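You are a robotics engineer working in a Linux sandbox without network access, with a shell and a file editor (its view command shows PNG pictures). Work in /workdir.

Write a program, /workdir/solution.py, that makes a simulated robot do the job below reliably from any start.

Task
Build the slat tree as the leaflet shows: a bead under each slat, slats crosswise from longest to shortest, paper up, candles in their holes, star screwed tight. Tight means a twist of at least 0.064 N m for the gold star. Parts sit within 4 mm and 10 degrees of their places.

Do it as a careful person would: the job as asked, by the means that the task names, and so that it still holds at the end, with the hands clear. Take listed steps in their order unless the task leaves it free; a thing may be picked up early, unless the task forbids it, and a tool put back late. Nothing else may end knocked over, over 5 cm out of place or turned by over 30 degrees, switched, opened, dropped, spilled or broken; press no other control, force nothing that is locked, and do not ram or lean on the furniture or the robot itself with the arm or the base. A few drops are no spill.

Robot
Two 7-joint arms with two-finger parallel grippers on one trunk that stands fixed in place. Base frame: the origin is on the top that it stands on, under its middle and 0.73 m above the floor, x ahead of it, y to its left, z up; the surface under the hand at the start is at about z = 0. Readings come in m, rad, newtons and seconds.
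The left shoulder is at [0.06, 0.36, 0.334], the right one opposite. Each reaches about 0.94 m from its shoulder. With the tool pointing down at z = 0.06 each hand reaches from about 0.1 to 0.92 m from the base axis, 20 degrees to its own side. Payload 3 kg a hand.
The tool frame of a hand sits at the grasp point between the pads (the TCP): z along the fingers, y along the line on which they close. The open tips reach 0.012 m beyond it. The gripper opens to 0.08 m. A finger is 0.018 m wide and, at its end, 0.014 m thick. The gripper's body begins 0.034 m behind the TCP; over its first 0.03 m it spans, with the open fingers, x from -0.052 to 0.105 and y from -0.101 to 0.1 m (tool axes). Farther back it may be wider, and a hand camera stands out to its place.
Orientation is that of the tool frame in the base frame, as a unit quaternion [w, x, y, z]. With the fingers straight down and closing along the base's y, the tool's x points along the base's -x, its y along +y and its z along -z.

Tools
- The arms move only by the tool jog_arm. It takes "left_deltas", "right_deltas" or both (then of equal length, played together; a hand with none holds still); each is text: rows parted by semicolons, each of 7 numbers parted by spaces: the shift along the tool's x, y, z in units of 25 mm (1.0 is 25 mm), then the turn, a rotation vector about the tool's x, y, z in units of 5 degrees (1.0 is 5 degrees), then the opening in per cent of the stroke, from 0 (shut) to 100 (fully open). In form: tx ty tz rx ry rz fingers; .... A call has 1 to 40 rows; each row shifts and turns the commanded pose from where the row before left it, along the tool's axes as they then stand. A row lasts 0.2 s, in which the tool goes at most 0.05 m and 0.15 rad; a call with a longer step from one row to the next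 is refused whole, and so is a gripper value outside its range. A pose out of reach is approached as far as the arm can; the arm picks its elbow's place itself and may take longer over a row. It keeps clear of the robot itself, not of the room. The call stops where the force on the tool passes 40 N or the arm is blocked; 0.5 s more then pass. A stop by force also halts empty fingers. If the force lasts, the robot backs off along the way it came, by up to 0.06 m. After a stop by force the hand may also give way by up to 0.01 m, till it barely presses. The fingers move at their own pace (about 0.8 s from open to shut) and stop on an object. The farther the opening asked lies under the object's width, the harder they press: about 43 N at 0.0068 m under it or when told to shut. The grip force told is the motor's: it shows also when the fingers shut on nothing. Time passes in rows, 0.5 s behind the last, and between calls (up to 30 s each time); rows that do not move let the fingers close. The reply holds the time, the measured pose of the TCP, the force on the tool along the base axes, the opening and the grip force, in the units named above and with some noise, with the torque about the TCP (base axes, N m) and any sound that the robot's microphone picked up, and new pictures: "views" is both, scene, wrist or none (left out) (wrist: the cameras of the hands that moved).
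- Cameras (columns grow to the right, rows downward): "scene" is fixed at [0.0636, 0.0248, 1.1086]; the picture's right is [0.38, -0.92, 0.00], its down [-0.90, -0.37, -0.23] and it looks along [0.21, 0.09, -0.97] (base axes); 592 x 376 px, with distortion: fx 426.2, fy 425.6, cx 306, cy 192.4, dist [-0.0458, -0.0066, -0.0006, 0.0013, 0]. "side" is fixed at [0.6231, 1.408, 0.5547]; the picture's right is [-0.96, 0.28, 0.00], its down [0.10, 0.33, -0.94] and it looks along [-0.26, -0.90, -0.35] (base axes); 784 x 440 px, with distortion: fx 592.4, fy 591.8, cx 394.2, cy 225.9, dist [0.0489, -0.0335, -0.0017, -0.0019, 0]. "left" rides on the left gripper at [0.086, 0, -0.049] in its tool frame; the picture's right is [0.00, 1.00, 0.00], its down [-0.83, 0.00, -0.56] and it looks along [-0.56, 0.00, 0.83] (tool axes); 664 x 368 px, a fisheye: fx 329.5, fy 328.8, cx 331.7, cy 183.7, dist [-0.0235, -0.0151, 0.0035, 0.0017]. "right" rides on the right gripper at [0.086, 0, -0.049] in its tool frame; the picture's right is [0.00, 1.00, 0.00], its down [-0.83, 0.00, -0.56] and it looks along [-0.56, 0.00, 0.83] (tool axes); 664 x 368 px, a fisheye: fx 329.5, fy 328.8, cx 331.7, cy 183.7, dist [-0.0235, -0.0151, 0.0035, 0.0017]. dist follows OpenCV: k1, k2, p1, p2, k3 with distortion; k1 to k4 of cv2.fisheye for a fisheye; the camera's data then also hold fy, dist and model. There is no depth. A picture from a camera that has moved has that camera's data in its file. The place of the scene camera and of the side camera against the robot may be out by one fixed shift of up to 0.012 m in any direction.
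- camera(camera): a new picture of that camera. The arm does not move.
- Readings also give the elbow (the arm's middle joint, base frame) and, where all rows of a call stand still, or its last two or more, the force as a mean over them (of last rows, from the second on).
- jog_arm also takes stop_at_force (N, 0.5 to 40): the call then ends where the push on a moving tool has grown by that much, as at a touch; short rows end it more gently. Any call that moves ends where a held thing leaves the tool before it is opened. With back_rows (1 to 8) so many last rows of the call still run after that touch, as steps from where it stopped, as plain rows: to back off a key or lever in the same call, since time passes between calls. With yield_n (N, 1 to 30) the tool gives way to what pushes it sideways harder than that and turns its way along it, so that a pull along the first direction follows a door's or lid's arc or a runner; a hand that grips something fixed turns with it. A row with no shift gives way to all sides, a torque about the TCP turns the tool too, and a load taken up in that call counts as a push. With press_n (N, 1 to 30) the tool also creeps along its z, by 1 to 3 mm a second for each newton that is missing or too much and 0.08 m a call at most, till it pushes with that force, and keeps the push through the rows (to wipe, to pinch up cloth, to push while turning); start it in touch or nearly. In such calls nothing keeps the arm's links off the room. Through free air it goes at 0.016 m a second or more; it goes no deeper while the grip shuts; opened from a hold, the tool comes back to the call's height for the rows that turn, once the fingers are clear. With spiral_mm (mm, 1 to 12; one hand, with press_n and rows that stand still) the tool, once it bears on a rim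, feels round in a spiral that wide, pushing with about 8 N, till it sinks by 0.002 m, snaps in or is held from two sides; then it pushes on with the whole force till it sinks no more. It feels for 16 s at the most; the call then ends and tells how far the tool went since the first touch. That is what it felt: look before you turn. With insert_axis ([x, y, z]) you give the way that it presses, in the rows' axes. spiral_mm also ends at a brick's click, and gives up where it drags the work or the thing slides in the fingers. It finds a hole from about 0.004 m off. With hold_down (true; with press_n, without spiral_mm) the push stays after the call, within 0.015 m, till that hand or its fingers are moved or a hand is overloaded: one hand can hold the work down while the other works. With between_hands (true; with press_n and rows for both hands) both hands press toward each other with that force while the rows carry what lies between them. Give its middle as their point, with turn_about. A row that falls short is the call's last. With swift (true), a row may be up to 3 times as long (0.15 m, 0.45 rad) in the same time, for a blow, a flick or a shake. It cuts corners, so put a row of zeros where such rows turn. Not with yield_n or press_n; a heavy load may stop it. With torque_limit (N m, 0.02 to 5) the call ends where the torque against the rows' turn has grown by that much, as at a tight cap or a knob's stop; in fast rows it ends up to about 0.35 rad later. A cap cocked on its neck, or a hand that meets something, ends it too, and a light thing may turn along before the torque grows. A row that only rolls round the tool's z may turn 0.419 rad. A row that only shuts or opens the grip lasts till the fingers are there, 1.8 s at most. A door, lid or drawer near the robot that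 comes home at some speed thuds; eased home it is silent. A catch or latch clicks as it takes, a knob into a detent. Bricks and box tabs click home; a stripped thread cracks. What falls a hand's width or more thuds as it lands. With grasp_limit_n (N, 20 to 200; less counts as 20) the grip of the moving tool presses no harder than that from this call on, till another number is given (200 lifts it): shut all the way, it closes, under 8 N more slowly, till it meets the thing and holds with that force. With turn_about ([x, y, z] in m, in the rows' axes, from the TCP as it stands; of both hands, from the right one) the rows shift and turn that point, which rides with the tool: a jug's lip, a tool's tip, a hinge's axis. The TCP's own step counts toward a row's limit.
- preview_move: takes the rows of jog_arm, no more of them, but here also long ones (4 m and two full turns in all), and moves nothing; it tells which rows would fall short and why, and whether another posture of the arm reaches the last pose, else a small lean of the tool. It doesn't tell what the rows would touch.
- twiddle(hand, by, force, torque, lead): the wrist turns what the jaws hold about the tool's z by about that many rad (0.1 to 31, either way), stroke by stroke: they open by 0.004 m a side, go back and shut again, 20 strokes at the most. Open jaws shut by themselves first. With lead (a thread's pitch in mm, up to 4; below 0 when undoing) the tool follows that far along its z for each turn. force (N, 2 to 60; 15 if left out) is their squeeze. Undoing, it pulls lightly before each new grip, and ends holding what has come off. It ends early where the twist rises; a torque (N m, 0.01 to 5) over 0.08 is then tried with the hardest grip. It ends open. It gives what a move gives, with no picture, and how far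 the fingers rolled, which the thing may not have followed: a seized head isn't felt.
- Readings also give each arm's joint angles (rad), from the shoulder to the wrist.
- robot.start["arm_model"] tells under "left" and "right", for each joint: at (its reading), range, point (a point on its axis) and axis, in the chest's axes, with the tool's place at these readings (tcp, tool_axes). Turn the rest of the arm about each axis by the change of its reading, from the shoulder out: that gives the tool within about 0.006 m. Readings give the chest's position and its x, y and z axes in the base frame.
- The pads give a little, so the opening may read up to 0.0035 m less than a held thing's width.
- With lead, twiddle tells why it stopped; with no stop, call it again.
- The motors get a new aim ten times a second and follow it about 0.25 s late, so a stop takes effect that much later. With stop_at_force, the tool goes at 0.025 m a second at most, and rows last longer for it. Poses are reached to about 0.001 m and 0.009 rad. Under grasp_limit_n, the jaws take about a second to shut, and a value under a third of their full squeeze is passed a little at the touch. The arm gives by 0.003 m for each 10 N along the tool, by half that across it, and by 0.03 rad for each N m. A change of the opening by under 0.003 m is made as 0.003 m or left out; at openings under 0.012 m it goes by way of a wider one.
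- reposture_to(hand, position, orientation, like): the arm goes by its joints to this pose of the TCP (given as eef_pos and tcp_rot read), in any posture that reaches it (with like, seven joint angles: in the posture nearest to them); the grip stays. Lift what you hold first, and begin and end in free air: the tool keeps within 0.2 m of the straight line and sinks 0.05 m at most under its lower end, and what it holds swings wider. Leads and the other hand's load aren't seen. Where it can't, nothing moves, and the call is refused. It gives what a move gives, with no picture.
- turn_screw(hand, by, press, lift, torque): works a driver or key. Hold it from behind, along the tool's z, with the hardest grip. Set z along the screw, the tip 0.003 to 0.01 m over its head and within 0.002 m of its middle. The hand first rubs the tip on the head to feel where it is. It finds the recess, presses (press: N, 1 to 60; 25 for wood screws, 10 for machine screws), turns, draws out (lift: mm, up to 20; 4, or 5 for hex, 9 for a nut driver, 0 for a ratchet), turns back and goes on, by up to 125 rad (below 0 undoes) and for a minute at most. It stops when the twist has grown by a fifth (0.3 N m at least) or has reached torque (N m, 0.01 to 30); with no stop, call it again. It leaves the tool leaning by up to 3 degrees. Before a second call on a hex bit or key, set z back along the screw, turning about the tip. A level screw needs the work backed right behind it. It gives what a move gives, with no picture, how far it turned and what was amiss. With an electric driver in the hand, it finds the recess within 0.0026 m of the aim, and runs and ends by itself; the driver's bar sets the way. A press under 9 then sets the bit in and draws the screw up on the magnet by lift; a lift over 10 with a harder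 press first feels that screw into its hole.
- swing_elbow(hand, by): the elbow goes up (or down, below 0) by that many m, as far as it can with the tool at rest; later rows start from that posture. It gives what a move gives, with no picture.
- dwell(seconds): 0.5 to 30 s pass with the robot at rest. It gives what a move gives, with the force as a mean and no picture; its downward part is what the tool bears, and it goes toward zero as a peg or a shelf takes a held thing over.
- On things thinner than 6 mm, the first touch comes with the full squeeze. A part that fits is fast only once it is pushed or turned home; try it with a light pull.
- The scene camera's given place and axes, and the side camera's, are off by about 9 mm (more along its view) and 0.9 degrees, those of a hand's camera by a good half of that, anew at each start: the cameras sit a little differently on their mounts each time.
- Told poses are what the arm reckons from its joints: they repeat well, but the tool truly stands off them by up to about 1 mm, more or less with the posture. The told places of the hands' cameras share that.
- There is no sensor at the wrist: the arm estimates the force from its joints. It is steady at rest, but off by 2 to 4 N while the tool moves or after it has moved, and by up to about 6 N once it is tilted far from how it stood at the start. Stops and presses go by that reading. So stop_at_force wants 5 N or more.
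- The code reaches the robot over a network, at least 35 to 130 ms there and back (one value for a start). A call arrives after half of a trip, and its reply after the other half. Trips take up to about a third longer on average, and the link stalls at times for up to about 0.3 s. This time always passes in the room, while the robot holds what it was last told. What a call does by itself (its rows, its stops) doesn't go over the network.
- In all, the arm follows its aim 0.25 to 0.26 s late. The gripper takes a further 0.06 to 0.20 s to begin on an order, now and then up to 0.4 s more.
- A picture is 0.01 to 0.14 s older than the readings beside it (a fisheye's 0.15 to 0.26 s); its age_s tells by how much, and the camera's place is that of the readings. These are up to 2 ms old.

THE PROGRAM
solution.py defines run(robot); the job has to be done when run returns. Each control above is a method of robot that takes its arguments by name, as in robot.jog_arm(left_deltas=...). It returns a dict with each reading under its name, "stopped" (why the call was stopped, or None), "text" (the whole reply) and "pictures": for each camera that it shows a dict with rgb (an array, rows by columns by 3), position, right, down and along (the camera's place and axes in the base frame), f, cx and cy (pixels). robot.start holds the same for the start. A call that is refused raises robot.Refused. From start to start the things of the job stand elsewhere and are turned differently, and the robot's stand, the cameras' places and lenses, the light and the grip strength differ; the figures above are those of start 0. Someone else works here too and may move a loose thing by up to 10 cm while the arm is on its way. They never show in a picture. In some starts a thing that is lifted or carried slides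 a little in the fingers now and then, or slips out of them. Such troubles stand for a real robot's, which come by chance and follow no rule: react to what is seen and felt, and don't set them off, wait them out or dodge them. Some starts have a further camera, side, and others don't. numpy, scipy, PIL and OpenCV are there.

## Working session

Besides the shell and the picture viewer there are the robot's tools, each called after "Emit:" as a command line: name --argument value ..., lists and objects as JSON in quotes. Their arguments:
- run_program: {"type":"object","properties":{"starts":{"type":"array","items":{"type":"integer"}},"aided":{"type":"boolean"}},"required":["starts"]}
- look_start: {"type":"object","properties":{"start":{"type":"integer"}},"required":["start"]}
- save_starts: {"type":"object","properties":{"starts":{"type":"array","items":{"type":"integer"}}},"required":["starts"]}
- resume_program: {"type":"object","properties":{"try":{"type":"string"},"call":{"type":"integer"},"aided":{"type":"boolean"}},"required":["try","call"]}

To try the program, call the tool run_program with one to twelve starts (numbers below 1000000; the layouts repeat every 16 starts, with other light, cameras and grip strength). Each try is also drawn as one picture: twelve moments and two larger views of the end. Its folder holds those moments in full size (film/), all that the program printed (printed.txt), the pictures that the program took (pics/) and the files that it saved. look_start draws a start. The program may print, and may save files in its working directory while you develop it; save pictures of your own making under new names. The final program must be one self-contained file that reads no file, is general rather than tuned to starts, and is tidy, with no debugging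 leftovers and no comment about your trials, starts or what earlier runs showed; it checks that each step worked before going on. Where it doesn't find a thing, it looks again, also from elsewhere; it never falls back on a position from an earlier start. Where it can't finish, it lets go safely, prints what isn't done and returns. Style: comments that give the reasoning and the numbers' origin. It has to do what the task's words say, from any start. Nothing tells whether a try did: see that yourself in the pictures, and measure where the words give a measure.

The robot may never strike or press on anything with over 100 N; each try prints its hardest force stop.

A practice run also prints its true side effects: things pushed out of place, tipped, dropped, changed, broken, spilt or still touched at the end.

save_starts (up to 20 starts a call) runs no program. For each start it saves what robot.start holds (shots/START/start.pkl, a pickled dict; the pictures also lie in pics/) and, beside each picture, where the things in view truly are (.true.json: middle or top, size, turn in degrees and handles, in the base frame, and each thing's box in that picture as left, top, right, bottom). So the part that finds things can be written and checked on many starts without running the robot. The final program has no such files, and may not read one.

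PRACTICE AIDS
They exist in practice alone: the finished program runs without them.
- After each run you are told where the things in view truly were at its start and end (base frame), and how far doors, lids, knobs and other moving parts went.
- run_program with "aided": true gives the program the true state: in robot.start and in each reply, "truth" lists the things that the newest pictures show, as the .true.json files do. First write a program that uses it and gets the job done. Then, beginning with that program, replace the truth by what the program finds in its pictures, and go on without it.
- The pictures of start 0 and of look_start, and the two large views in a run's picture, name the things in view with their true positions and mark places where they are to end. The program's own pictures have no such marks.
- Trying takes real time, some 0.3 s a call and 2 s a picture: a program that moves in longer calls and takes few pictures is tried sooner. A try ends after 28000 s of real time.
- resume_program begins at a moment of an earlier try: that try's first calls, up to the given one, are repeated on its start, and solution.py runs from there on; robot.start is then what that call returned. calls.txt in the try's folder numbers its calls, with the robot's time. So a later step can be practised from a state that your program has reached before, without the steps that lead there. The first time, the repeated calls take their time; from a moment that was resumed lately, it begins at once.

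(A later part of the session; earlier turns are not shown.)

View /workdir/tmp/a.png

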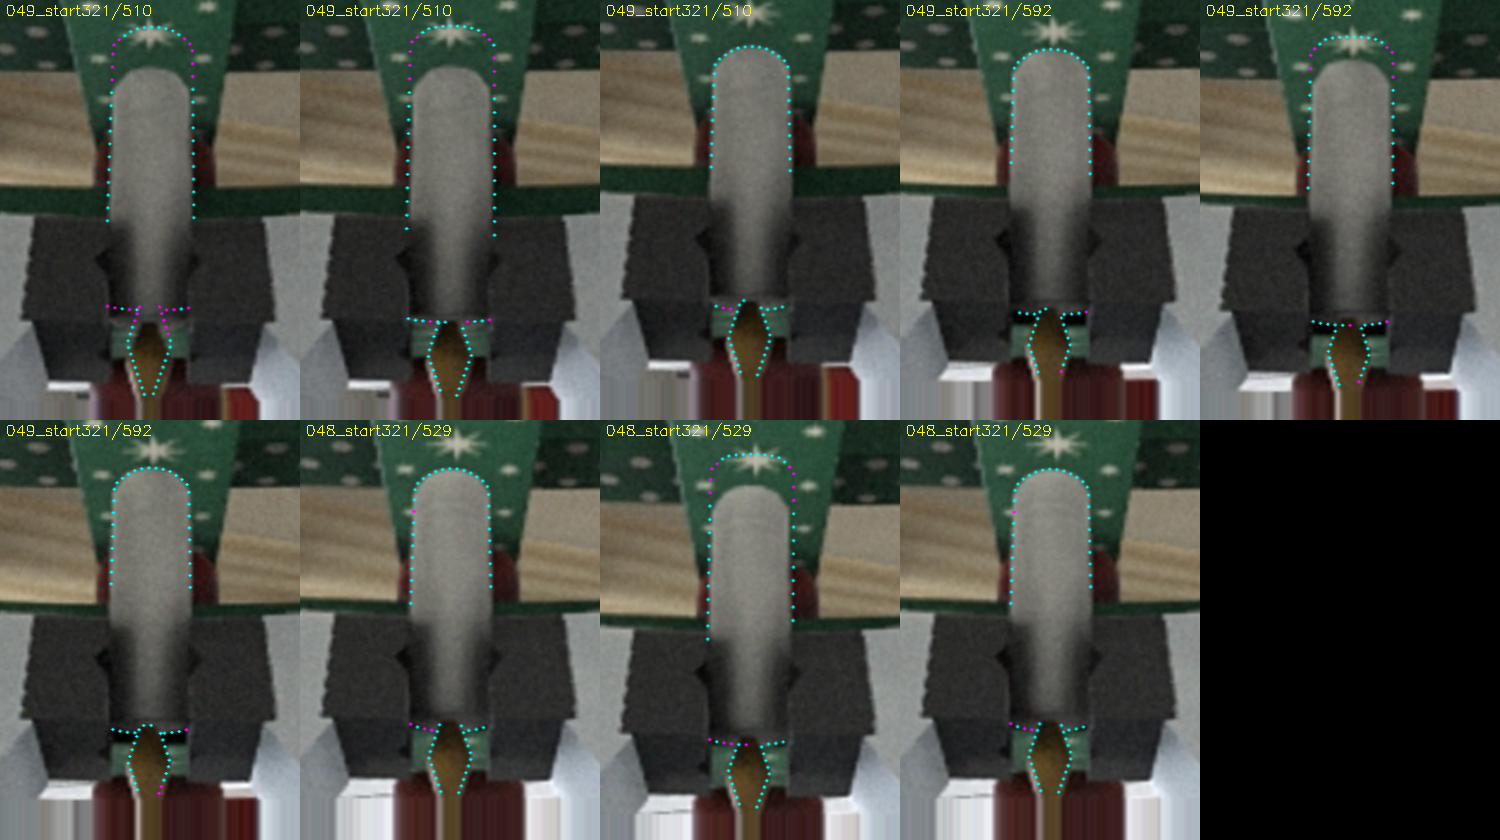

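```bash
cd /workdir && ls && wc -l src/*.py && cat build.sh && cat src/60_scene.py
```

```text
build.sh
pics
runs
shots
solution.py
src
start0
tmp
    22 src/00_head.py
   132 src/10_geometry.py
   226 src/20_things.py
   273 src/30_vision.py
   114 src/40_arm.py
   365 src/50_motion.py
   403 src/60_scene.py
   283 src/70_fetch.py
   434 src/80_job.py
  2252 total
#!/bin/bash
# build.sh            -> final ; build.sh dev [STOP] [run call]...   (several run/call pairs: picked by robot.start)
cd /workdir; cat src/*.py > solution.py
if [ "$1" = dev ]; then cat tmp/dev.py >> solution.py; echo "STOP = ${2:-99}" >> solution.py; shift; shift; R=""
 while [ -n "$1" ]; do R="$R('$(basename runs/$1*)', $2),"; shift; shift; done; echo "RESUME = [$R]" >> solution.py; fi
python -c "import ast;ast.parse(open('solution.py').read())"


# ---------------------------------------------------------------------------------------------
# Where things are
# ---------------------------------------------------------------------------------------------

MOUNTS = leeway(6, 6, 0.5, 0.5)  # the data sheet's play of a hand camera on its mount
SEATED = leeway(1, 0.7, 1, 3)  # a part's play on the rod


def pinched(hand):
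    """The play of a thing between the pads."""
    return leeway((4, 1.2), 3, (hand.load.cant, 10), hand.load.cant, hand.pose)


class Scene:
    """The robot's latest readings and what is known of the things. A thing without a pose is missing."""

    def __init__(self, robot):
        self.robot, self.readings = robot, robot.start
        self.hands = [Hand(name, self) for name in ("left", "right")]
        self.leaflet, self.foot, self.rack, self.star = Leaflet(), Foot(), Rack(), Star()
        self.beads, self.candles = [Bead() for _ in range(6)], [Candle() for _ in range(6)]
        self.slats = [Slat(length) for length in SLAT_LENGTHS]
        self.everything = [self.foot, self.rack, *self.slats, *self.beads, self.star, *self.candles]
        self.stack = []  # the beads and slats on the rod, from the bottom up
        self.lit = {}  # the candle in each hole, by (slat, socket)
        self.calibrated = False

    def call(self, method, **arguments):
        self.readings = getattr(self.robot, method)(**arguments)
        return self.readings["stopped"]

    def holder(self, thing):
        return next((hand for hand in self.hands if hand.load is thing), None)

    def known(self):
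        return [thing for thing in (self.leaflet, *self.everything) if thing.pose is not None]

    def missing(self):
        return [thing for thing in self.everything if thing.pose is None]

    def star_is_on(self):
        return self.star.pose is not None and self.on_rod(self.star, Foot.stud - 0.001)

    def on_rod(self, thing, below):
        local = inv(self.foot.pose) @ thing.pose
        return bool(norm(local[:2, 3]) < 0.004 and local[2, 3] < below)

    def tree(self):
        parts = [self.foot, *self.stack, *self.lit.values(), *[self.star] * self.star_is_on()]
        return [part for part in parts if not self.holder(part)]

    def spare(self, things):
        """Those that are found and not yet on the tree; first what a hand holds, then the nearest to the tree."""
        things = [thing for thing in things if thing.pose is not None and thing not in self.tree()]
        return sorted(things, key=lambda thing: (not self.holder(thing), norm(thing.place - self.foot.place)))

    def seat(self, level):
        """The place of the stack's part number `level`. The longest slat lies left to right, as the leaflet shows."""
        height = Foot.top + 0.0268 * (level // 2) + (0.0209 if level % 2 else 0.0074)
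        return self.foot.pose @ shift(z=height) @ turn("z", 90 + 90 * (level // 2))

    def holes(self):
        return [(slat, socket) for slat in self.slats for socket in slat.sockets]

    def tree_motion(self, by, slide):
        """A turn of so many degrees, clockwise about the rod, and a level shift."""
        return pose(self.foot.place + slide) @ turn("z", -by) @ pose(-self.foot.place)

    def turn_tree(self, by, slide=STILL):
        motion = self.tree_motion(by, slide)
        for part in self.tree():
            part.pose = motion @ part.pose

    @contextlib.contextmanager
    def supposing(self, by, slide=STILL):
        """For planning: the tree stands turned and shifted meanwhile."""
        self.turn_tree(by, slide)
        yield
        self.turn_tree(-by, -slide)

    def tree_has_room(self, by, slide):
        line = np.array([self.tree_motion(share * by, share * slide) for share in np.linspace(0, 1, 9)])
        body = [box for part in self.tree() for box in part.body()]
        gaps = solid_gaps(line, body, self.obstacles(self.tree()) + self.stands(), far=0.004)
        return gaps.min() > gaps[0] - 0.001

    def tree_heading(self):
        """Once all slats are on, they show it better than the rod, which they hide."""
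        yaw = heading(self.foot.pose)
        if len(self.stack) < 12:
            return yaw
        return yaw + np.mean([wrap(heading(slat.pose) - yaw, 90) for slat in self.slats])

    def ground(self):
        return moved(self.leaflet.pose, Leaflet.ground)

    def stands(self):
        return [box for hand in self.hands for box in hand.arm.stand]

    def built(self, count=6, candles=False):
        """The solid that so many slats will make on the rod."""
        seats = [(slat, self.seat(2 * i + 1)) for i, slat in enumerate(self.slats[:count])]
        return sum([moved(seat, slat.solid) for slat, seat in seats]
                   + [moved(seat @ pose(socket), Candle.solid)
                      for slat, seat in seats for socket in slat.sockets if candles], [])

    def coming(self, thing):
        """What will be on the tree by the time a loose thing's turn comes, with 6 mm to spare."""
        count = 6
        if thing in self.slats:
            count = self.slats.index(thing)
        elif thing in self.beads:
            count = (len(self.stack) + 1) // 2 + self.spare(self.beads).index(thing)
        return grown(self.built(count, candles=thing is self.star), 0.006)

    def obstacles(self, skip=()):
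        things = [thing for thing in self.known() if thing not in skip and not self.holder(thing)]
        return POLE + moved(self.leaflet.pose, Leaflet.room) + [box for thing in things for box in thing.body()]

    # ----- things in pictures -----

    def confirm(self, thing, views, spread, reach=10):
        """Fits a thing near where it should be. If it doesn't show there, its pose stays as it was."""
        before = thing.pose
        fit([([thing], spread)], views, self.known(), reach)
        found = match([thing], views, self.known())
        if found.share < thing.sure - 0.1 or found.seen < 0.1:
            thing.pose = before
        return thing.pose is not before

    def arrange(self):
        """Sets the tree's parts where its build puts them. Only the star, and a slat's turn in its play, are free."""
        before = self.foot.pose
        self.foot.pose = shift(*before[:2, 3], BOARD) @ turn("z", self.tree_heading())
        if self.star in self.tree():
            place = carry(self.foot.pose @ inv(before), self.star.place)
            self.star.pose = pose(place) @ turn("z", heading(self.star.pose))
        for level, part in enumerate(self.stack):
            part.pose = pose(self.seat(level)[:3, 3]) @ turn("z", heading(part.pose))
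        for (slat, socket), candle in self.lit.items():
            candle.pose = slat.pose @ pose(socket)

    def fit_tree(self, views, groups=(), mounts=(), tilt=0.3):
        """Fits the tree as these pictures show it, arm errors and all; each slat with its candles has a little play."""
        self.arrange()
        parts = self.tree()
        before = [part.pose for part in parts]
        slats = [([slat, *(candle for hole, candle in self.lit.items() if hole[0] is slat)], leeway(0.25, 0.2, tilt, 2))
                 for slat in self.stack[1::2]]
        fit([(parts, leeway(4, 0.7, 0.1, 1)), *slats, *groups], views, self.known(), reach=10, mounts=mounts)
        if match([self.foot, *self.stack], views, self.known()).share < 0.6:
            for part, T in zip(parts, before):
                part.pose = T
            raise Trouble("the tree isn't where it was")

    def choose(self, thing, seeds, views, spread, bar=0.0):
        """Takes the seed from which the thing fits best without lying in something else, if it fits well.

        The bar is below 0 where the thing is expected anyway.
        """
        best, winner = thing.sure + bar, None
        for thing.pose in seeds:
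            fit([([thing], spread)], views, self.known())
            found = match([thing], views, self.known())
            shows = found.seen > min(0.5, thing.glimpse * len(views)) and (found.whole or bar < 0)
            if found.share > best and shows and not self.overlaps(thing):
                best, winner = found.share, thing.pose
                if best > thing.sure + 0.1:
                    break
        thing.pose = winner
        return winner is not None

    def overlaps(self, thing):
        """By more than the solids' coarseness. The rod goes through things, and candles stand in their holes."""
        skip = [thing, self.foot, self.rack, *(self.slats if thing in self.candles else self.candles)]
        if thing in (self.leaflet, self.foot):
            return False
        return solid_gaps(thing.pose[None], thing.solid, self.obstacles(skip) + self.ground())[0] < -0.006

    def propped(self, thing):
        """Whether it touches a neighbour or the board's edge, and so may lean."""
        x, y, _ = carry(inv(self.leaflet.pose) @ thing.pose, thing.points()).T
        inward = np.minimum(x - Leaflet.board[0][0], Leaflet.board[1][1] - np.abs(y))
        on_edge = inward.min() < 0.005 and inward.max() > -0.005
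        return on_edge or solid_gaps(thing.pose[None], thing.solid, self.obstacles([thing]))[0] < 0.002

    def settle(self, thing, views):
        """What lies nearly flat on board or table is taken to lie flat, which makes its place surer."""
        nearly = 1 if self.propped(thing) else 3
        for ground, rest in itertools.product((BOARD, 0), thing.rests):
            normals = (thing.pose @ thing.twins)[:, :3, :3] @ rest[2, :3]
            normal = normals[normals[:, 2].argmax()]
            height = ground + rest[2, 3]
            if angle(normal, UP) < nearly * thing.flat and abs(thing.place[2] - height) < 0.001 * (1 + nearly):
                thing.pose = pose((*thing.place[:2], height), pointing(UP, normal)[:3, :3].T @ thing.pose[:3, :3])
                fit([([thing], STANDING)], views, self.known(), reach=3)
                return STANDING
        return LEANING

    def search(self, thing, views):
        """Poses on board and table where something of the thing's colour and footprint shows."""
        solid = self.obstacles(self.tree() if thing is self.foot and thing.pose is not None else [thing])
        for rest in thing.rests:
            height = BOARD + carry(rest, thing.outlines[0].points)[:, 2].mean()
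            for T in Plan(views, self.leaflet, thing.colour, height, solid).search(thing, rest, 25):
                yield shift(z=BOARD) @ T

    def find_again(self, thing, views):
        """A loose thing, near where it lay or else anywhere in these pictures; unless its place is hidden in them."""
        spread = leeway(20, 2, 6, 30)
        if match([thing], views, self.known()).seen < thing.glimpse + 0.1:
            return
        if not (self.choose(thing, [thing.pose], views, spread, -0.1)
                or self.choose(thing, self.search(thing, views), views, spread)):
            raise Trouble(f"the {thing.name} isn't where it was")
        self.settle(thing, views)

    def find_held(self, hand, views):
        """How a thing sits in the fingers now: it may have slid along the pads, or swung between them."""
        thing, tool = hand.load, hand.pose
        slips = [np.eye(4), *(turn("y", swing) for swing in (12, -12, 25, -25)),
                 *(shift(x / 1000, 0, z / 1000) for x in (0, 8, -8, 16, -16) for z in (0, 6))]
        if not self.choose(thing, (tool @ slip @ hand.grip for slip in slips), views, pinched(hand), -0.1):
            thing.pose = tool @ hand.grip
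            return False
        hand.grip = inv(tool) @ thing.pose
        return True

    def place_tree(self, seeds, views):
        """Moves the foot, with all that is on it, to whichever of the seeds fits best."""
        before, parts = self.foot.pose, self.tree()[1:] if self.foot.pose is not None else []
        local = [inv(before) @ part.pose for part in parts]

        def stand(place):
            self.foot.pose = place
            for part, T in zip(parts, local):
                part.pose = place @ T

        best, winner = 0.5, before
        for seed in seeds:
            stand(seed)
            fit([([self.foot, *parts], STANDING)], views, self.known())
            share = match([self.foot, *parts], views, self.known()).share
            if share > best + 0.01:
                best, winner = share, self.foot.pose
        stand(winner)
        if winner is before:
            raise Trouble("the tree's foot isn't to be seen")

    def tree_seeds(self, views):
        """Slats hide the foot, so once there are any, the two longest are searched at their own heights."""
        slats = self.stack[1::2]
        for slat in slats[:2]:
            for T in Plan(views, self.leaflet, slat.colour, slat.place[2] + 0.006, []).search(slat, np.eye(4), 3):
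                yaw = heading(self.foot.pose) + wrap(heading(T) - heading(slat.pose), 180)
                yield shift(*T[:2, 3], BOARD) @ turn("z", yaw)
        for place in list(self.search(self.foot, views))[:3] if not slats else ():
            yield from (place @ turn("z", yaw) for yaw in (0, 30, -30))

    def find_foot(self, views):
        """If the tree has been moved, its parts have gone along. The rod's square repeats every 90 degrees."""
        if self.foot.pose is not None:
            with contextlib.suppress(Trouble):
                return self.fit_tree(views)
        self.place_tree(list(self.tree_seeds(views)), views)
        if not self.stack[1:]:
            self.foot.pose = pose(self.foot.place) @ turn("z", wrap(heading(self.foot.pose), 90))

    def other_places(self, thing):
        """Where a missing thing may be apart from the ground: on the rod, or in a hole."""
        if isinstance(thing, Candle):
            racked = [] if self.rack.pose is None else [self.rack.pose @ shift(x, 0, 0.0005) for x in Rack.sockets]
            return racked + [shift(z=z) @ slat.pose @ pose(socket) for slat, socket in self.holes() for z in (0, 0.005)
                             if slat in self.stack]
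        if thing is self.star and len(self.stack) == 12:
            return [self.foot.pose @ shift(z=z) @ turn("z", yaw) for z in (0.2, 0.205) for yaw in range(0, 180, 20)]
        if thing in self.next_parts():
            seat = self.seat(len(self.stack))
            rod_end = shift(z=BOARD + Foot.shoulder - seat[2, 3]) @ seat
            jammed = [rod_end @ turn("y", tilt) for tilt in range(-30, 31, 6)]
            return [shift(z=z) @ seat for z in np.arange(0, BOARD + Foot.stud + 0.01 - seat[2, 3], 0.012)] + jammed
        return []

    def next_parts(self):
        level = len(self.stack)
        return [] if level == 12 else [self.slats[level // 2]] if level % 2 else self.beads

    def review(self, views):
        """Checks each loose thing, and searches for the missing. A candle stays in its hole unless plainly gone."""
        self.find_foot(views)
        shown = {hole: match([candle], views, self.known()) for hole, candle in self.lit.items()}
        self.lit = {hole: self.lit[hole] for hole, found in shown.items() if found.share > 0.3 or found.seen < 1}
        fixed = [self.foot, *self.stack, *self.lit.values()]
        free = [thing for thing in self.everything if thing not in fixed and not self.holder(thing)]
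        spreads = {self.rack: STANDING, **dict.fromkeys(self.candles, UPRIGHT)}
        doubts = {}
        for thing in free:
            doubts[thing] = [] if thing.pose is None else [thing.pose]
            self.choose(thing, doubts[thing], views, spreads.get(thing, LEANING), bar=0.1)
        for thing in free:
            bar = -0.1 * (thing in self.candles)
            if thing.pose is None and not self.choose(thing, self.other_places(thing), views, UPRIGHT, bar):
                seeds = itertools.chain(doubts[thing], self.search(thing, views))
                self.choose(thing, seeds, views, STANDING if thing is self.rack else LEANING)
        lying = [thing for thing in self.spare(free) if thing not in (self.rack, *self.candles)]
        groups = [([thing], self.settle(thing, views)) for thing in lying]
        if not self.calibrated:
            self.calibrated = True
            groups.append(([self.foot], STANDING))
            fit(groups, views, self.known(), reach=4, mounts=[(hand.camera, MOUNTS) for hand in self.hands])
            self.review(views + [view for hand in self.hands for view in self.calibrate_closely(hand, groups)])
        self.take_stock()

    def take_stock(self):
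        """Counts as placed what is within the task's 4 mm and 10 degrees of its place."""
        seat = self.seat(len(self.stack))
        for part in self.spare(self.next_parts()):
            turned = 0 if isinstance(part, Bead) else abs(wrap(heading(part.pose) - heading(seat), 180))
            tilted = angle(part.pose[:3, 2], UP)
            if norm(part.place - seat[:3, 3]) < 0.004 and max(tilted, turned) < 10 and not self.holder(part):
                self.stack.append(part)
                break
        for (slat, socket), candle in itertools.product(self.holes(), self.spare(self.candles)):
            if slat in self.stack and not self.holder(candle) and angle(candle.pose[:3, 2], UP) < 10:
                off = candle.place - carry(slat.pose, socket)
                if norm(off[:2]) < 0.004 and abs(off[2]) < 0.008:  # the job presses home what stands high
                    self.lit[slat, socket] = candle

    # ----- looking around -----

    def fit_leaflet(self, seed, views):
        """Along with the cameras' mounts, from their told places."""
        for hand in self.hands:
            hand.camera.correction[:] = np.eye(4)
        self.leaflet.pose = seed
        for reach in (24, 10):
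            fit([([self.leaflet], STANDING)], views, reach=reach, mounts=[(hand.camera, MOUNTS) for hand in self.hands])
        return match([self.leaflet], views)

    def leaflet_seeds(self, view):
        shifts = np.array(list(itertools.product(np.arange(-0.12, 0.14, 0.008), np.arange(-0.16, 0.16, 0.008), [0])))
        for y in (-0.3, 0, 0.3):
            self.leaflet.pose = shift(0.5, view.pose[1, 3] + y, BOARD)
            yield sweep(self.leaflet, view, shifts)

    def find_leaflet(self):
        """The leaflet tells where board and walls are. Till then the hands stay high, the elbows over the shoulders."""
        for hand in self.hands:
            hand.move(shift(z=0.42 - hand.pose[2, 3]) @ hand.pose, step=0.04)
        views = []
        for x, y in ((0.34, 0.35), (0.42, 0.18), (0.46, 0.34)):
            for hand in self.hands:
                hand.reposture(hand.arm.postures((shift(x, hand.side * y, 0.42) @ downward())[None])[0][0, 0])
                views.append(hand.look())
            seeds = [seed for view in views for seed in self.leaflet_seeds(view)]
            found = self.fit_leaflet(max(seeds, key=lambda seed: np.prod(self.fit_leaflet(seed, views)[:2])), views)
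            if found.share > Leaflet.sure and found.seen > 0.5:
                return views
        self.leaflet.pose = None
        raise Trouble("the leaflet isn't to be seen")

    def calibrate(self, views):
        """A first fit of the cameras' mounts, on the leaflet; and their colour casts, by the board's middle colour."""
        self.fit_leaflet(self.leaflet.pose, views)
        grid = itertools.product(np.arange(-0.33, 0, 0.02), np.arange(-0.42, 0.42, 0.02), [0])
        board = carry(self.leaflet.pose, list(grid))
        for hand in self.hands:
            seen = [(view, view.project(board)) for view in views if view.camera is hand.camera]
            colours = np.concatenate([view.read(pixels)[view.shows(pixels)] for view, pixels in seen])
            hand.camera.tint[:] *= np.median(colours / colours[:, 1:2], axis=0)

    def calibrate_closely(self, hand, groups):
        """Over the rod only the wrist rolls: the arm's own errors stay the same, and near and far things both show."""
        over = hand.over(self.foot.place + 0.245 * UP)
        middle, views = (hand.arm.low[6] + hand.arm.high[6]) / 2, []
        hand.other.park()
        for roll in (-2.1, 0, 2.1) if over else ():
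            if hand.travel(np.r_[over.posture[:6], middle + roll]):
                views.append(hand.look())
        if len(views) == 3:
            fit(groups, views, self.known(), reach=5, mounts=[(hand.camera, leeway(1.5, 1.5, 0.3, 0.3))])
        return views

    def survey(self):
        """Each hand looks at its half of the board from four sides; then, for what is missing, from elsewhere."""
        views = self.find_leaflet() if self.leaflet.pose is None else []
        rounds = ([(-0.2, 0.2, 0.42, *side) for side in ((0, 30), (80, 10), (160, 20), (-80, 25))],
                  [(-0.4, 0.1, 0.4, 0, 40), (-0.4, 0.45, 0.4, 0, 30),
                   (0, 0.42, 0.38, 40, 20), (-0.17, 0.08, 0.36, 90, -10)])
        for looks in rounds:
            for hand in self.hands:
                hand.other.park()
                for x, y, distance, yaw, lean in looks:
                    target = carry(self.leaflet.pose, (x, hand.side * y, 0))
                    views.append(hand.look_at(target, distance, hand.side * yaw, lean))
            views = [view for view in views if view]
            if not self.calibrated:
                self.calibrate(views)
            self.review(views)
            if not self.missing():
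                return
```

```bash
cd /workdir && cat src/80_job.py
```

```text
# ---------------------------------------------------------------------------------------------
# The job
# ---------------------------------------------------------------------------------------------

STROKE = (-70, 110)  # the wrist's roll at both ends of a half turn; its range of 164 leaves a quarter turn before it
LIFT = 0.013  # gets the tree 5 mm off the board: some 5 mm only undo a push, and the arm gives 3 mm under its 9 N


class Job(Fetcher):
    def __init__(self, scene):
        super().__init__(scene)
        self.tight = False
        self.pressed = set()  # the holes whose candle was seen to be all the way in
        self.home = None  # the foot's pose at first

    def open_holes(self):
        return [hole for hole in self.scene.holes() if hole not in self.pressed or hole not in self.scene.lit]

    def askew(self):
        """Degrees by which the tree has been turned anticlockwise since the start. Half a turn doesn't show."""
        return wrap(self.scene.tree_heading() - heading(self.home), 180)

    def undone(self):
        scene, parts, empty = self.scene, 12 - len(self.scene.stack), len(self.open_holes())
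        return [text for text, left in ((f"{parts} beads and slats aren't on the rod", parts),
                                        (f"{empty} candles aren't in their holes", empty),
                                        ("the star isn't screwed tight", not (self.tight and scene.star_is_on())))
                if left]

    def step(self):
        """The next thing in the leaflet's order."""
        scene = self.scene
        if self.home is None:
            self.home = scene.foot.pose
        if len(scene.stack) < 12:
            self.make_room()
            self.thread()
            self.put_tree_back()
        elif self.open_holes():
            self.add_candle()
        else:
            self.add_star()

    def watch(self, hand):
        """The rod's top from the other hand, across this hand's line of sight, along which one camera judges poorly."""
        watcher, sight, target = hand.other, heading(hand.pose), carry(self.scene.foot.pose, (0, 0, Foot.stud))
        around = moved(hand.pose, grown(SWEEP, 0.005))
        for yaw in sorted((sight + 90, sight - 90), key=lambda yaw: abs(wrap(yaw + 90 * watcher.side))):
            view = watcher.look_at(target, 0.26, yaw, -30, around)
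            if view:
                return [view]
        return []

    def sight(self, hand, watched=False):
        """Measures the held thing and the tree in the same pictures, so that the arms' own errors drop out."""
        scene, thing, views = self.scene, hand.load, [hand.look()]
        if not scene.find_held(hand, views):
            self.lay_aside(hand)
            raise Trouble(f"the {thing.name} has shifted in the fingers")
        scene.fit_tree(views)
        for view in self.watch(hand) if watched else ():
            view.camera = Camera(view.camera.correction.copy(), view.camera.tint)
            scene.fit_tree([*views, view], [([thing], pinched(hand))], [(view.camera, leeway(2, 2, 0.2, 0.2))])
            hand.grip = inv(hand.pose) @ thing.pose
            hand.other.park()  # near by, it would make the robot shorten this hand's moves

    # ----- moving the tree on its loose foot -----

    def hover(self):
        """Brings the better hand over the rod, above the star's top, with the fingers wide enough to pass round it."""
        above = self.scene.foot.place + 0.195 * UP
        ways = [(hand, hand.over(above, 0.1)) for hand in self.scene.hands if not hand.load]
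        hand, over = min(ways, key=lambda way: way[1].cost if way[1] else np.inf)
        if over is None:
            raise Trouble("no hand gets over the tree")
        hand.other.park()
        hand.set_fingers(0.074)
        hand.go(over.posture)
        return hand

    def grip_top(self, hand, thing):
        """The star, the top slat or the rod, by the handle that needs the smallest turn of the wrist."""
        upright = pose(thing.place) @ turn("z", heading(thing.pose))
        grasp = min(thing.handles, key=lambda grasp: apart(upright @ grasp.tool, hand.pose)[1])
        tool = upright @ grasp.tool
        hand.move(pose(hand.pose[:3, 3], tool[:3, :3]), tool)
        if not hand.take(thing, grasp):
            raise Trouble(f"the fingers missed the {thing.name}")

    def move_tree(self, by, slide=STILL):
        """By its square rod, just off the board. Once the slats cover the rod, the top one turns it where it stands."""
        scene, hand = self.scene, self.hover()
        handle, lift = (scene.foot, shift(z=LIFT)) if len(scene.stack) < 12 else (scene.slats[-1], np.eye(4))
        hand.spin(-by / 2 - hand.roll, scene.foot.place)
        scene.fit_tree([hand.look()])
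        try:
            self.grip_top(hand, handle.at(handle.pose))  # a stand-in, since the handle stays part of the tree
            start, goal = hand.pose, scene.tree_motion(by, slide) @ hand.pose
            hand.move(lift @ start, lift @ goal, goal, step=0.005, degrees=4)
            scene.turn_tree(by, slide)
        finally:
            hand.let_go(0.06)
        scene.place_tree([scene.foot.pose @ turn("z", play) for play in (0, 6, -6)], [hand.look()])

    def put_tree_back(self):
        by, slide = self.askew(), (self.home[:3, 3] - self.scene.foot.place) * [1, 1, 0] * (len(self.scene.stack) < 12)
        if (abs(by) > 20 or norm(slide) > 0.02) and self.scene.tree_has_room(by, slide):
            self.move_tree(by, slide)

    def unblock(self, thing):
        """If it is the tree that bars the hands from the thing, that is turned, or carried a little way off."""
        scene, slides = self.scene, [STILL]
        if len(scene.stack) < 12:
            away = unit((scene.foot.place - thing.place) * [1, 1, 0])
            slides += [carry(turn("z", yaw), length * away) for length in (0.04, 0.08) for yaw in (0, 45, -45, 90, -90)]
        if self.best_way(thing, solid=scene.obstacles([thing, *scene.tree()])):
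            for slide, by in itertools.product(slides, (0, 45, -45, 90)):
                if scene.tree_has_room(by, slide):
                    with scene.supposing(by, slide):
                        helps = self.best_way(thing, solid=grown(scene.obstacles([thing]), 0.003))
                    if helps:
                        return self.move_tree(by, slide)
        return super().unblock(thing)

    def present(self, slat, socket):
        """Turns the tree if a column or the other arm makes the hole hard to get at. An easy candle costs about 5.

        If the candle has swung so far in the fingers that no turn helps, it is put down for a fresh grip.
        """
        scene, candles = self.scene, self.scene.spare(self.scene.candles)
        hand = candles and scene.holder(candles[0])

        def effort(by):
            with scene.supposing(by):
                errand = self.candle_errand(slat, socket)
                way = self.put(hand, hand.load, hand.grasp, errand) if hand else self.best_way(candles[0], errand)
            return (way.cost if way else 100) + (2 + abs(by) / 45 if by else 0)

        if candles and (not hand or hand.load.serves(hand.grasp.tool)) and effort(0) > 11:
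            least, by = min((effort(by), by) for by in (0, 30, -30, 60, -60, 90, -90))
            if by:
                self.move_tree(by)
            elif hand and least >= 100:
                self.lay_aside(hand)

    # ----- beads and slats -----

    def make_room(self):
        """Before a slat goes on: lays aside what the slats would bar the hands from, by the time its turn comes."""
        scene, level = self.scene, len(self.scene.stack)
        if level % 2 == 0 or any(hand.load for hand in scene.hands):
            return
        for thing in scene.spare([*scene.beads, *scene.slats[level // 2 + 1:], scene.star]):
            if norm(thing.place - scene.foot.place) < 0.25:
                tree = scene.coming(thing)
                lifted = np.array([shift(z=z) @ thing.pose for z in np.arange(0, 0.08, 0.01)])
                covered = solid_gaps(lifted, thing.solid, tree).min() < 0
                if covered or not self.best_way(thing, solid=scene.obstacles([thing]) + tree):
                    self.lay_aside(self.pick_up(thing))
                    self.put_tree_back()

    def thread(self):
        """The rod's top meets the palm, so a part is let go some 3 cm down the rod, and slides the rest."""
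        scene, level = self.scene, len(self.scene.stack)
        above = shift(z=max(BOARD + 0.18 - scene.seat(level)[2, 3], 0.003))
        hand = self.fetch(scene.next_parts(), Errand(above @ scene.seat(level), 0.05))
        part, aside = hand.load, hand.roomiest([shift(y=0.045), shift(y=-0.045)])  # a held slat would hide the rod
        for attempt in range(3):
            hand.move(hand.pose @ aside)
            self.sight(hand, watched=attempt + self.troubles > 0)
            goal = above @ part.nearest(scene.seat(level)) @ inv(hand.grip)
            high = shift(z=0.05) @ goal
            hand.move(high)
            hand.move(goal, step=0.003, stop_at_force=6)
            if scene.on_rod(part, Foot.shoulder + 0.004):  # its underside is past the rod's end, even if it rubs
                break
            hand.move(high)
        else:
            trouble = hand.failed(hand.q, f"the {part.name} doesn't go onto the rod")
            if self.troubles:  # a fresh grip may do better
                self.lay_aside(hand)
            raise trouble
        hand.release()
        hand.move(high, high @ aside)
        part.pose = part.nearest(scene.seat(level))
        view = hand.look()
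        scene.fit_tree([view])
        part.pose = part.nearest(scene.seat(level))
        if scene.confirm(part, [view], SEATED):
            scene.take_stock()
        if len(scene.stack) == level:
            part.pose = None
            raise Trouble(f"the {part.name} didn't slide down to its place")

    # ----- candles -----

    def candle_errand(self, slat, socket):
        return Errand(shift(z=-slat.give) @ slat.pose @ pose(socket), slat.give + 0.028, [slat])

    def upright(self, hand, foot):
        """The tool pose that stands the held candle on this point."""
        return pose(foot) @ turn("z", heading(hand.load.pose)) @ inv(hand.grip)

    def tipped(self, slat, socket, view):
        """The pose of the slat while a candle presses on its end."""
        level = slat.pose
        seeds = [level @ turn("y", np.sign(socket[0]) * tilt) for tilt in (2.5, 0, 5, 7.5)]
        seen = self.scene.choose(slat, seeds, [view], leeway(1, 0.5, (1, 2), 1, level), bar=-0.2)
        found, slat.pose = slat.pose, level
        if not seen:
            raise Trouble(f"the {slat.name} isn't to be seen under the candle")
        return found

    def candle_foot(self, candle, slat, top, view):
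        """Where a candle stands on the slat's `top`: on the line of sight to where it was believed to be.

        The paper's white pattern may merge with the wax and so draw the foot toward the camera.
        That seldom befalls both of the wax's contrasts, so the farther of their two fits is taken.
        """
        eye, foot = carry(inv(top), [view.pose[:3, 3], candle.place])
        start = pose(carry(top, foot + (eye - foot) * foot[2] / (foot[2] - eye[2])), candle.pose[:3, :3])
        others = [thing for thing in self.scene.known() if thing not in (slat, candle)]
        trials = [candle.at(start), candle.at(start)]
        trials[1].outlines = candle.on_paper
        for trial in trials:
            fit([([trial], leeway(2, 0.05, 3, 0.1, top))], [view], others, reach=8)
        return max((trial.place for trial in trials), key=lambda place: norm(place - view.pose[:3, 3]))

    def feel_candle(self, hand, slat, socket):
        """Stands the candle beside its hole, till the slat tips. One picture then tells its foot's place to 0.4 mm."""
        mouth, across = carry(slat.pose, socket) + HOLE * UP, hand.pose[:3, 1]
        beside = self.upright(hand, mouth + 0.007 * across * np.sign(across @ (mouth - slat.place)))
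        hand.move(shift(z=0.006) @ beside)
        for depth in (0.004, 0.008):
            hand.move(shift(z=-depth) @ beside, step=0.004)
            view = hand.look()
            top = self.tipped(slat, socket, view) @ shift(z=0.006)
            if angle(top[:3, 2], UP) > 1:
                hand.grip = pose(carry(inv(hand.pose), self.candle_foot(hand.load, slat, top, view)), hand.grip[:3, :3])
                slat.pose = shift(*top[:2, 3], slat.place[2]) @ turn("z", heading(top))
                break
        hand.move(shift(z=0.006) @ beside, step=0.006)

    def press_candle(self, hand, slat, socket, seated):
        """Pushes past the tool pose `seated` and comes back. Tells how high the candle stands, by the slat's tilt.

        At 7 mm or more it has missed the hole. If it is only part way in, twisting helps it down;
        under 1.2 mm the tilt is too slight to tell.
        """
        for more, yaws in ((0, ()), (0.002, (5, -5) * 3), (0.003, (5, -5) * 3)):
            deep = shift(z=-slat.give - more) @ seated
            pivot = pose(carry(deep @ hand.grip, (0, 0, 0)))
            twists = [pivot @ turn("z", yaw) @ inv(pivot) @ deep for yaw in yaws]
            if hand.move(deep, deep, *twists, deep, seated, step=0.002, stop_at_force=12):
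                hand.move(seated)
            high = hand.load.place[2] - carry(self.tipped(slat, socket, hand.look()), socket)[2]
            if not 0.0012 < high < 0.007:
                break
        return high

    def insert_candle(self, slat, socket):
        """A hole takes the candle from 1.4 mm off. A miss swings it in the fingers by some degrees."""
        errand = self.candle_errand(slat, socket)
        hand = self.fetch(self.scene.candles, errand)
        for attempt in range(4):
            taken = hand.grip
            self.sight(hand)
            distance, degrees = apart(taken, hand.grip)
            if attempt or distance > 0.008 or degrees > 12:
                hand = self.fetch(self.scene.candles, errand)
            else:  # it hasn't slid; and its place before the grip told more than this picture's 3 mm and 4 degrees
                hand.grip = taken
                hand.follow()
            self.feel_candle(hand, slat, socket)
            seated = self.upright(hand, carry(slat.pose, socket))
            hand.move(shift(z=HOLE + 0.005) @ seated)
            high = self.press_candle(hand, slat, socket, seated)
            if high < 0.004:
                return hand, high
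            hand.move(shift(z=0.028) @ seated, step=0.005)
        raise hand.failed(hand.q, "the candle doesn't go into its hole")

    def add_candle(self):
        scene = self.scene
        slat, socket = hole = self.open_holes()[0]
        self.pressed.discard(hole)
        if hole in scene.lit:
            hand, _ = self.seize(scene.lit[hole], self.candle_errand(slat, socket))
            seated = shift(z=carry(slat.pose, socket)[2] - hand.load.place[2]) @ hand.pose
            high = self.press_candle(hand, slat, socket, seated)
        else:
            self.present(slat, socket)
            hand, high = self.insert_candle(slat, socket)
        candle = scene.lit[hole] = hand.load
        hand.let_go(0.03)
        views = [hand.look()]
        scene.fit_tree(views)
        candle.pose = shift(z=high) @ candle.pose
        seen = scene.confirm(candle, views, leeway(0.3, 3, 1, 1))
        if candle.place[2] < carry(slat.pose, socket)[2] + 0.0028:
            self.pressed.add(hole)
        if not seen or hole not in self.pressed:
            raise Trouble("the candle doesn't sit in its hole")

    # ----- the star -----

    def star_height(self):
        return (inv(self.scene.foot.pose) @ self.scene.star.pose)[2, 3]

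    def tree_hangs(self, hand):
        """A light pull on the star: if the thread has caught, the tree comes up with it."""
        scene, parts = self.scene, self.scene.tree()
        scene.fit_tree([hand.look()])
        before, low = scene.foot.place[2], hand.pose
        hand.move(shift(z=LIFT) @ low, stop_at_force=25)
        lifted = hand.pose[2, 3] - low[2, 3]
        for part in parts:
            part.pose = shift(z=lifted / 2) @ part.pose
        fit([(parts, leeway(0.3, 5, 0.1, 0.3))], [hand.look()], scene.known(), reach=10)
        hangs = scene.foot.place[2] - before > lifted / 2
        scene.arrange()
        hand.move(shift(z=-0.002 if hangs else 0.012) @ low, step=0.004)
        return hangs

    def set_star_on(self):
        """The bore takes the stud from 1 mm off. If the pictures' aim keeps missing, it is tried all round that."""
        scene, star = self.scene, self.scene.star
        self.put_tree_back()
        hand = self.fetch([star], Errand(scene.foot.pose @ shift(z=Foot.stud + 0.002), 0.03))
        for attempt in range(8):
            off = carry(turn("z", 120 * attempt + 60 * (attempt > 4)), (0.001 * (attempt > 1), 0, 0))

            def aim(height):
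                hub = carry(scene.foot.pose, (0, 0, Foot.stud + height)) + off
                return pose(hub) @ turn("z", heading(star.pose)) @ inv(hand.grip)

            hand.spin(STROKE[0] - hand.roll, star.place)
            hand.move(aim(0.012))
            self.sight(hand, watched=True)
            hand.move(aim(0.008), aim(0.003), step=0.005)
            hand.move(aim(-0.005), step=0.001, stop_at_force=5)
            try:
                between_pads = carry(hand.pose, hand.grip[:3, 3] * [1, 0, 1])  # surer than the pictures
                hand.spin(STROKE[1] - hand.roll, between_pads, rate=6, press_n=5)
                if self.tree_hangs(hand):
                    return hand
            except Trouble:
                hand.let_go(0.05)  # the star may have caught, and would take the tree along
                raise
        hand.move(aim(0.03))
        raise hand.failed(hand.q, "the star's thread doesn't catch")

    def find_star(self, views):
        """The star and the tree under it, in the same pictures."""
        scene, star = self.scene, self.scene.star
        star.pose = pose(carry(scene.foot.pose, (0, 0, self.star_height()))) @ turn("z", heading(star.pose))
        scene.fit_tree(views, [([star], leeway(0.3, 2, 0.5, 5))])
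        if match([star], views, scene.known()).share < star.sure - 0.1:
            raise Trouble("the star isn't on the stud")

    def tighten(self, hand, by):
        """A short turn; tells whether the tree came along, as it does once the star is on its seat, a hard stop.

        Pressed with 10 N, the loose foot slips on the board at 0.25 to 0.5 N m: four times what "tight" asks
        for or more, and no harm to the thread. The wrist's own torque reading wanders by 0.1 N m.
        """
        scene, before = self.scene, self.askew()
        hand.spin(by, scene.star.place, rate=4, press_n=10)
        scene.place_tree([scene.foot.pose @ turn("z", -along) for along in np.arange(0, by + 1, 7.5)], [hand.look()])
        return wrap(before - self.askew(), 180) > 8

    def turn_home(self, hand):
        """One stroke in short turns; tells whether the star is tight.

        The tree is then turned back just off the board, and 15 degrees too far: so the last turn tightens, too.
        """
        scene = self.scene
        while hand.roll < STROKE[1] - 10:
            if self.tighten(hand, 30):
                low, back = hand.pose, max(self.askew(), -50) - 15
                hand.move(shift(z=LIFT) @ low, stop_at_force=25)
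                hand.spin(back, scene.star.place, rate=4)
                scene.turn_tree(back)
                hand.move(shift(z=low[2, 3] - 0.002 - hand.pose[2, 3]) @ hand.pose, step=0.004)
                scene.place_tree([scene.foot.pose], [hand.look()])
                if self.tighten(hand, 15):
                    return True
        return False

    def add_star(self):
        """Half turns, since the plate is the same after one. The pitch is 1 mm; the last 2 mm go slowly."""
        scene, star = self.scene, self.scene.star
        self.tight = False
        hand = self.hover() if scene.star_is_on() else self.set_star_on()
        try:
            for _ in range(24):
                hand.let_go(0.005, spare=0.064)  # wide enough to pass round the star's points
                views = [hand.look()]
                hand.spin(STROKE[0] - hand.roll, scene.foot.place)
                self.find_star([*views, hand.look()])
                if self.tight:
                    return
                self.grip_top(hand, star)
                if self.star_height() > Foot.shoulder + 0.002:
                    hand.spin(STROKE[1] - hand.roll, star.place, press_n=6)
                else:
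                    self.tight = self.turn_home(hand)
            raise Trouble("the star doesn't come to its seat")
        finally:
            hand.let_go(0.05)


def run(robot):
    scene = Scene(robot)
    job, unsure = Job(scene), True
    while (unsure or job.undone()) and job.troubles < 8:
        try:
            if unsure:
                scene.survey()
                unsure = False
            else:
                job.step()
                job.troubles, unsure = 0, not job.undone()  # the finished tree gets a last look from all sides
        except (Trouble, robot.Refused) as trouble:
            print(f"Looking again: {trouble}")
            job.troubles, unsure = job.troubles + 1, True
    for hand in scene.hands:
        with contextlib.suppress(Trouble, robot.Refused):
            if hand.load:
                job.lay_aside(hand)
            hand.park()
    print("Not done: " + "; ".join(job.undone()) if job.undone() else "The tree is built.")
```

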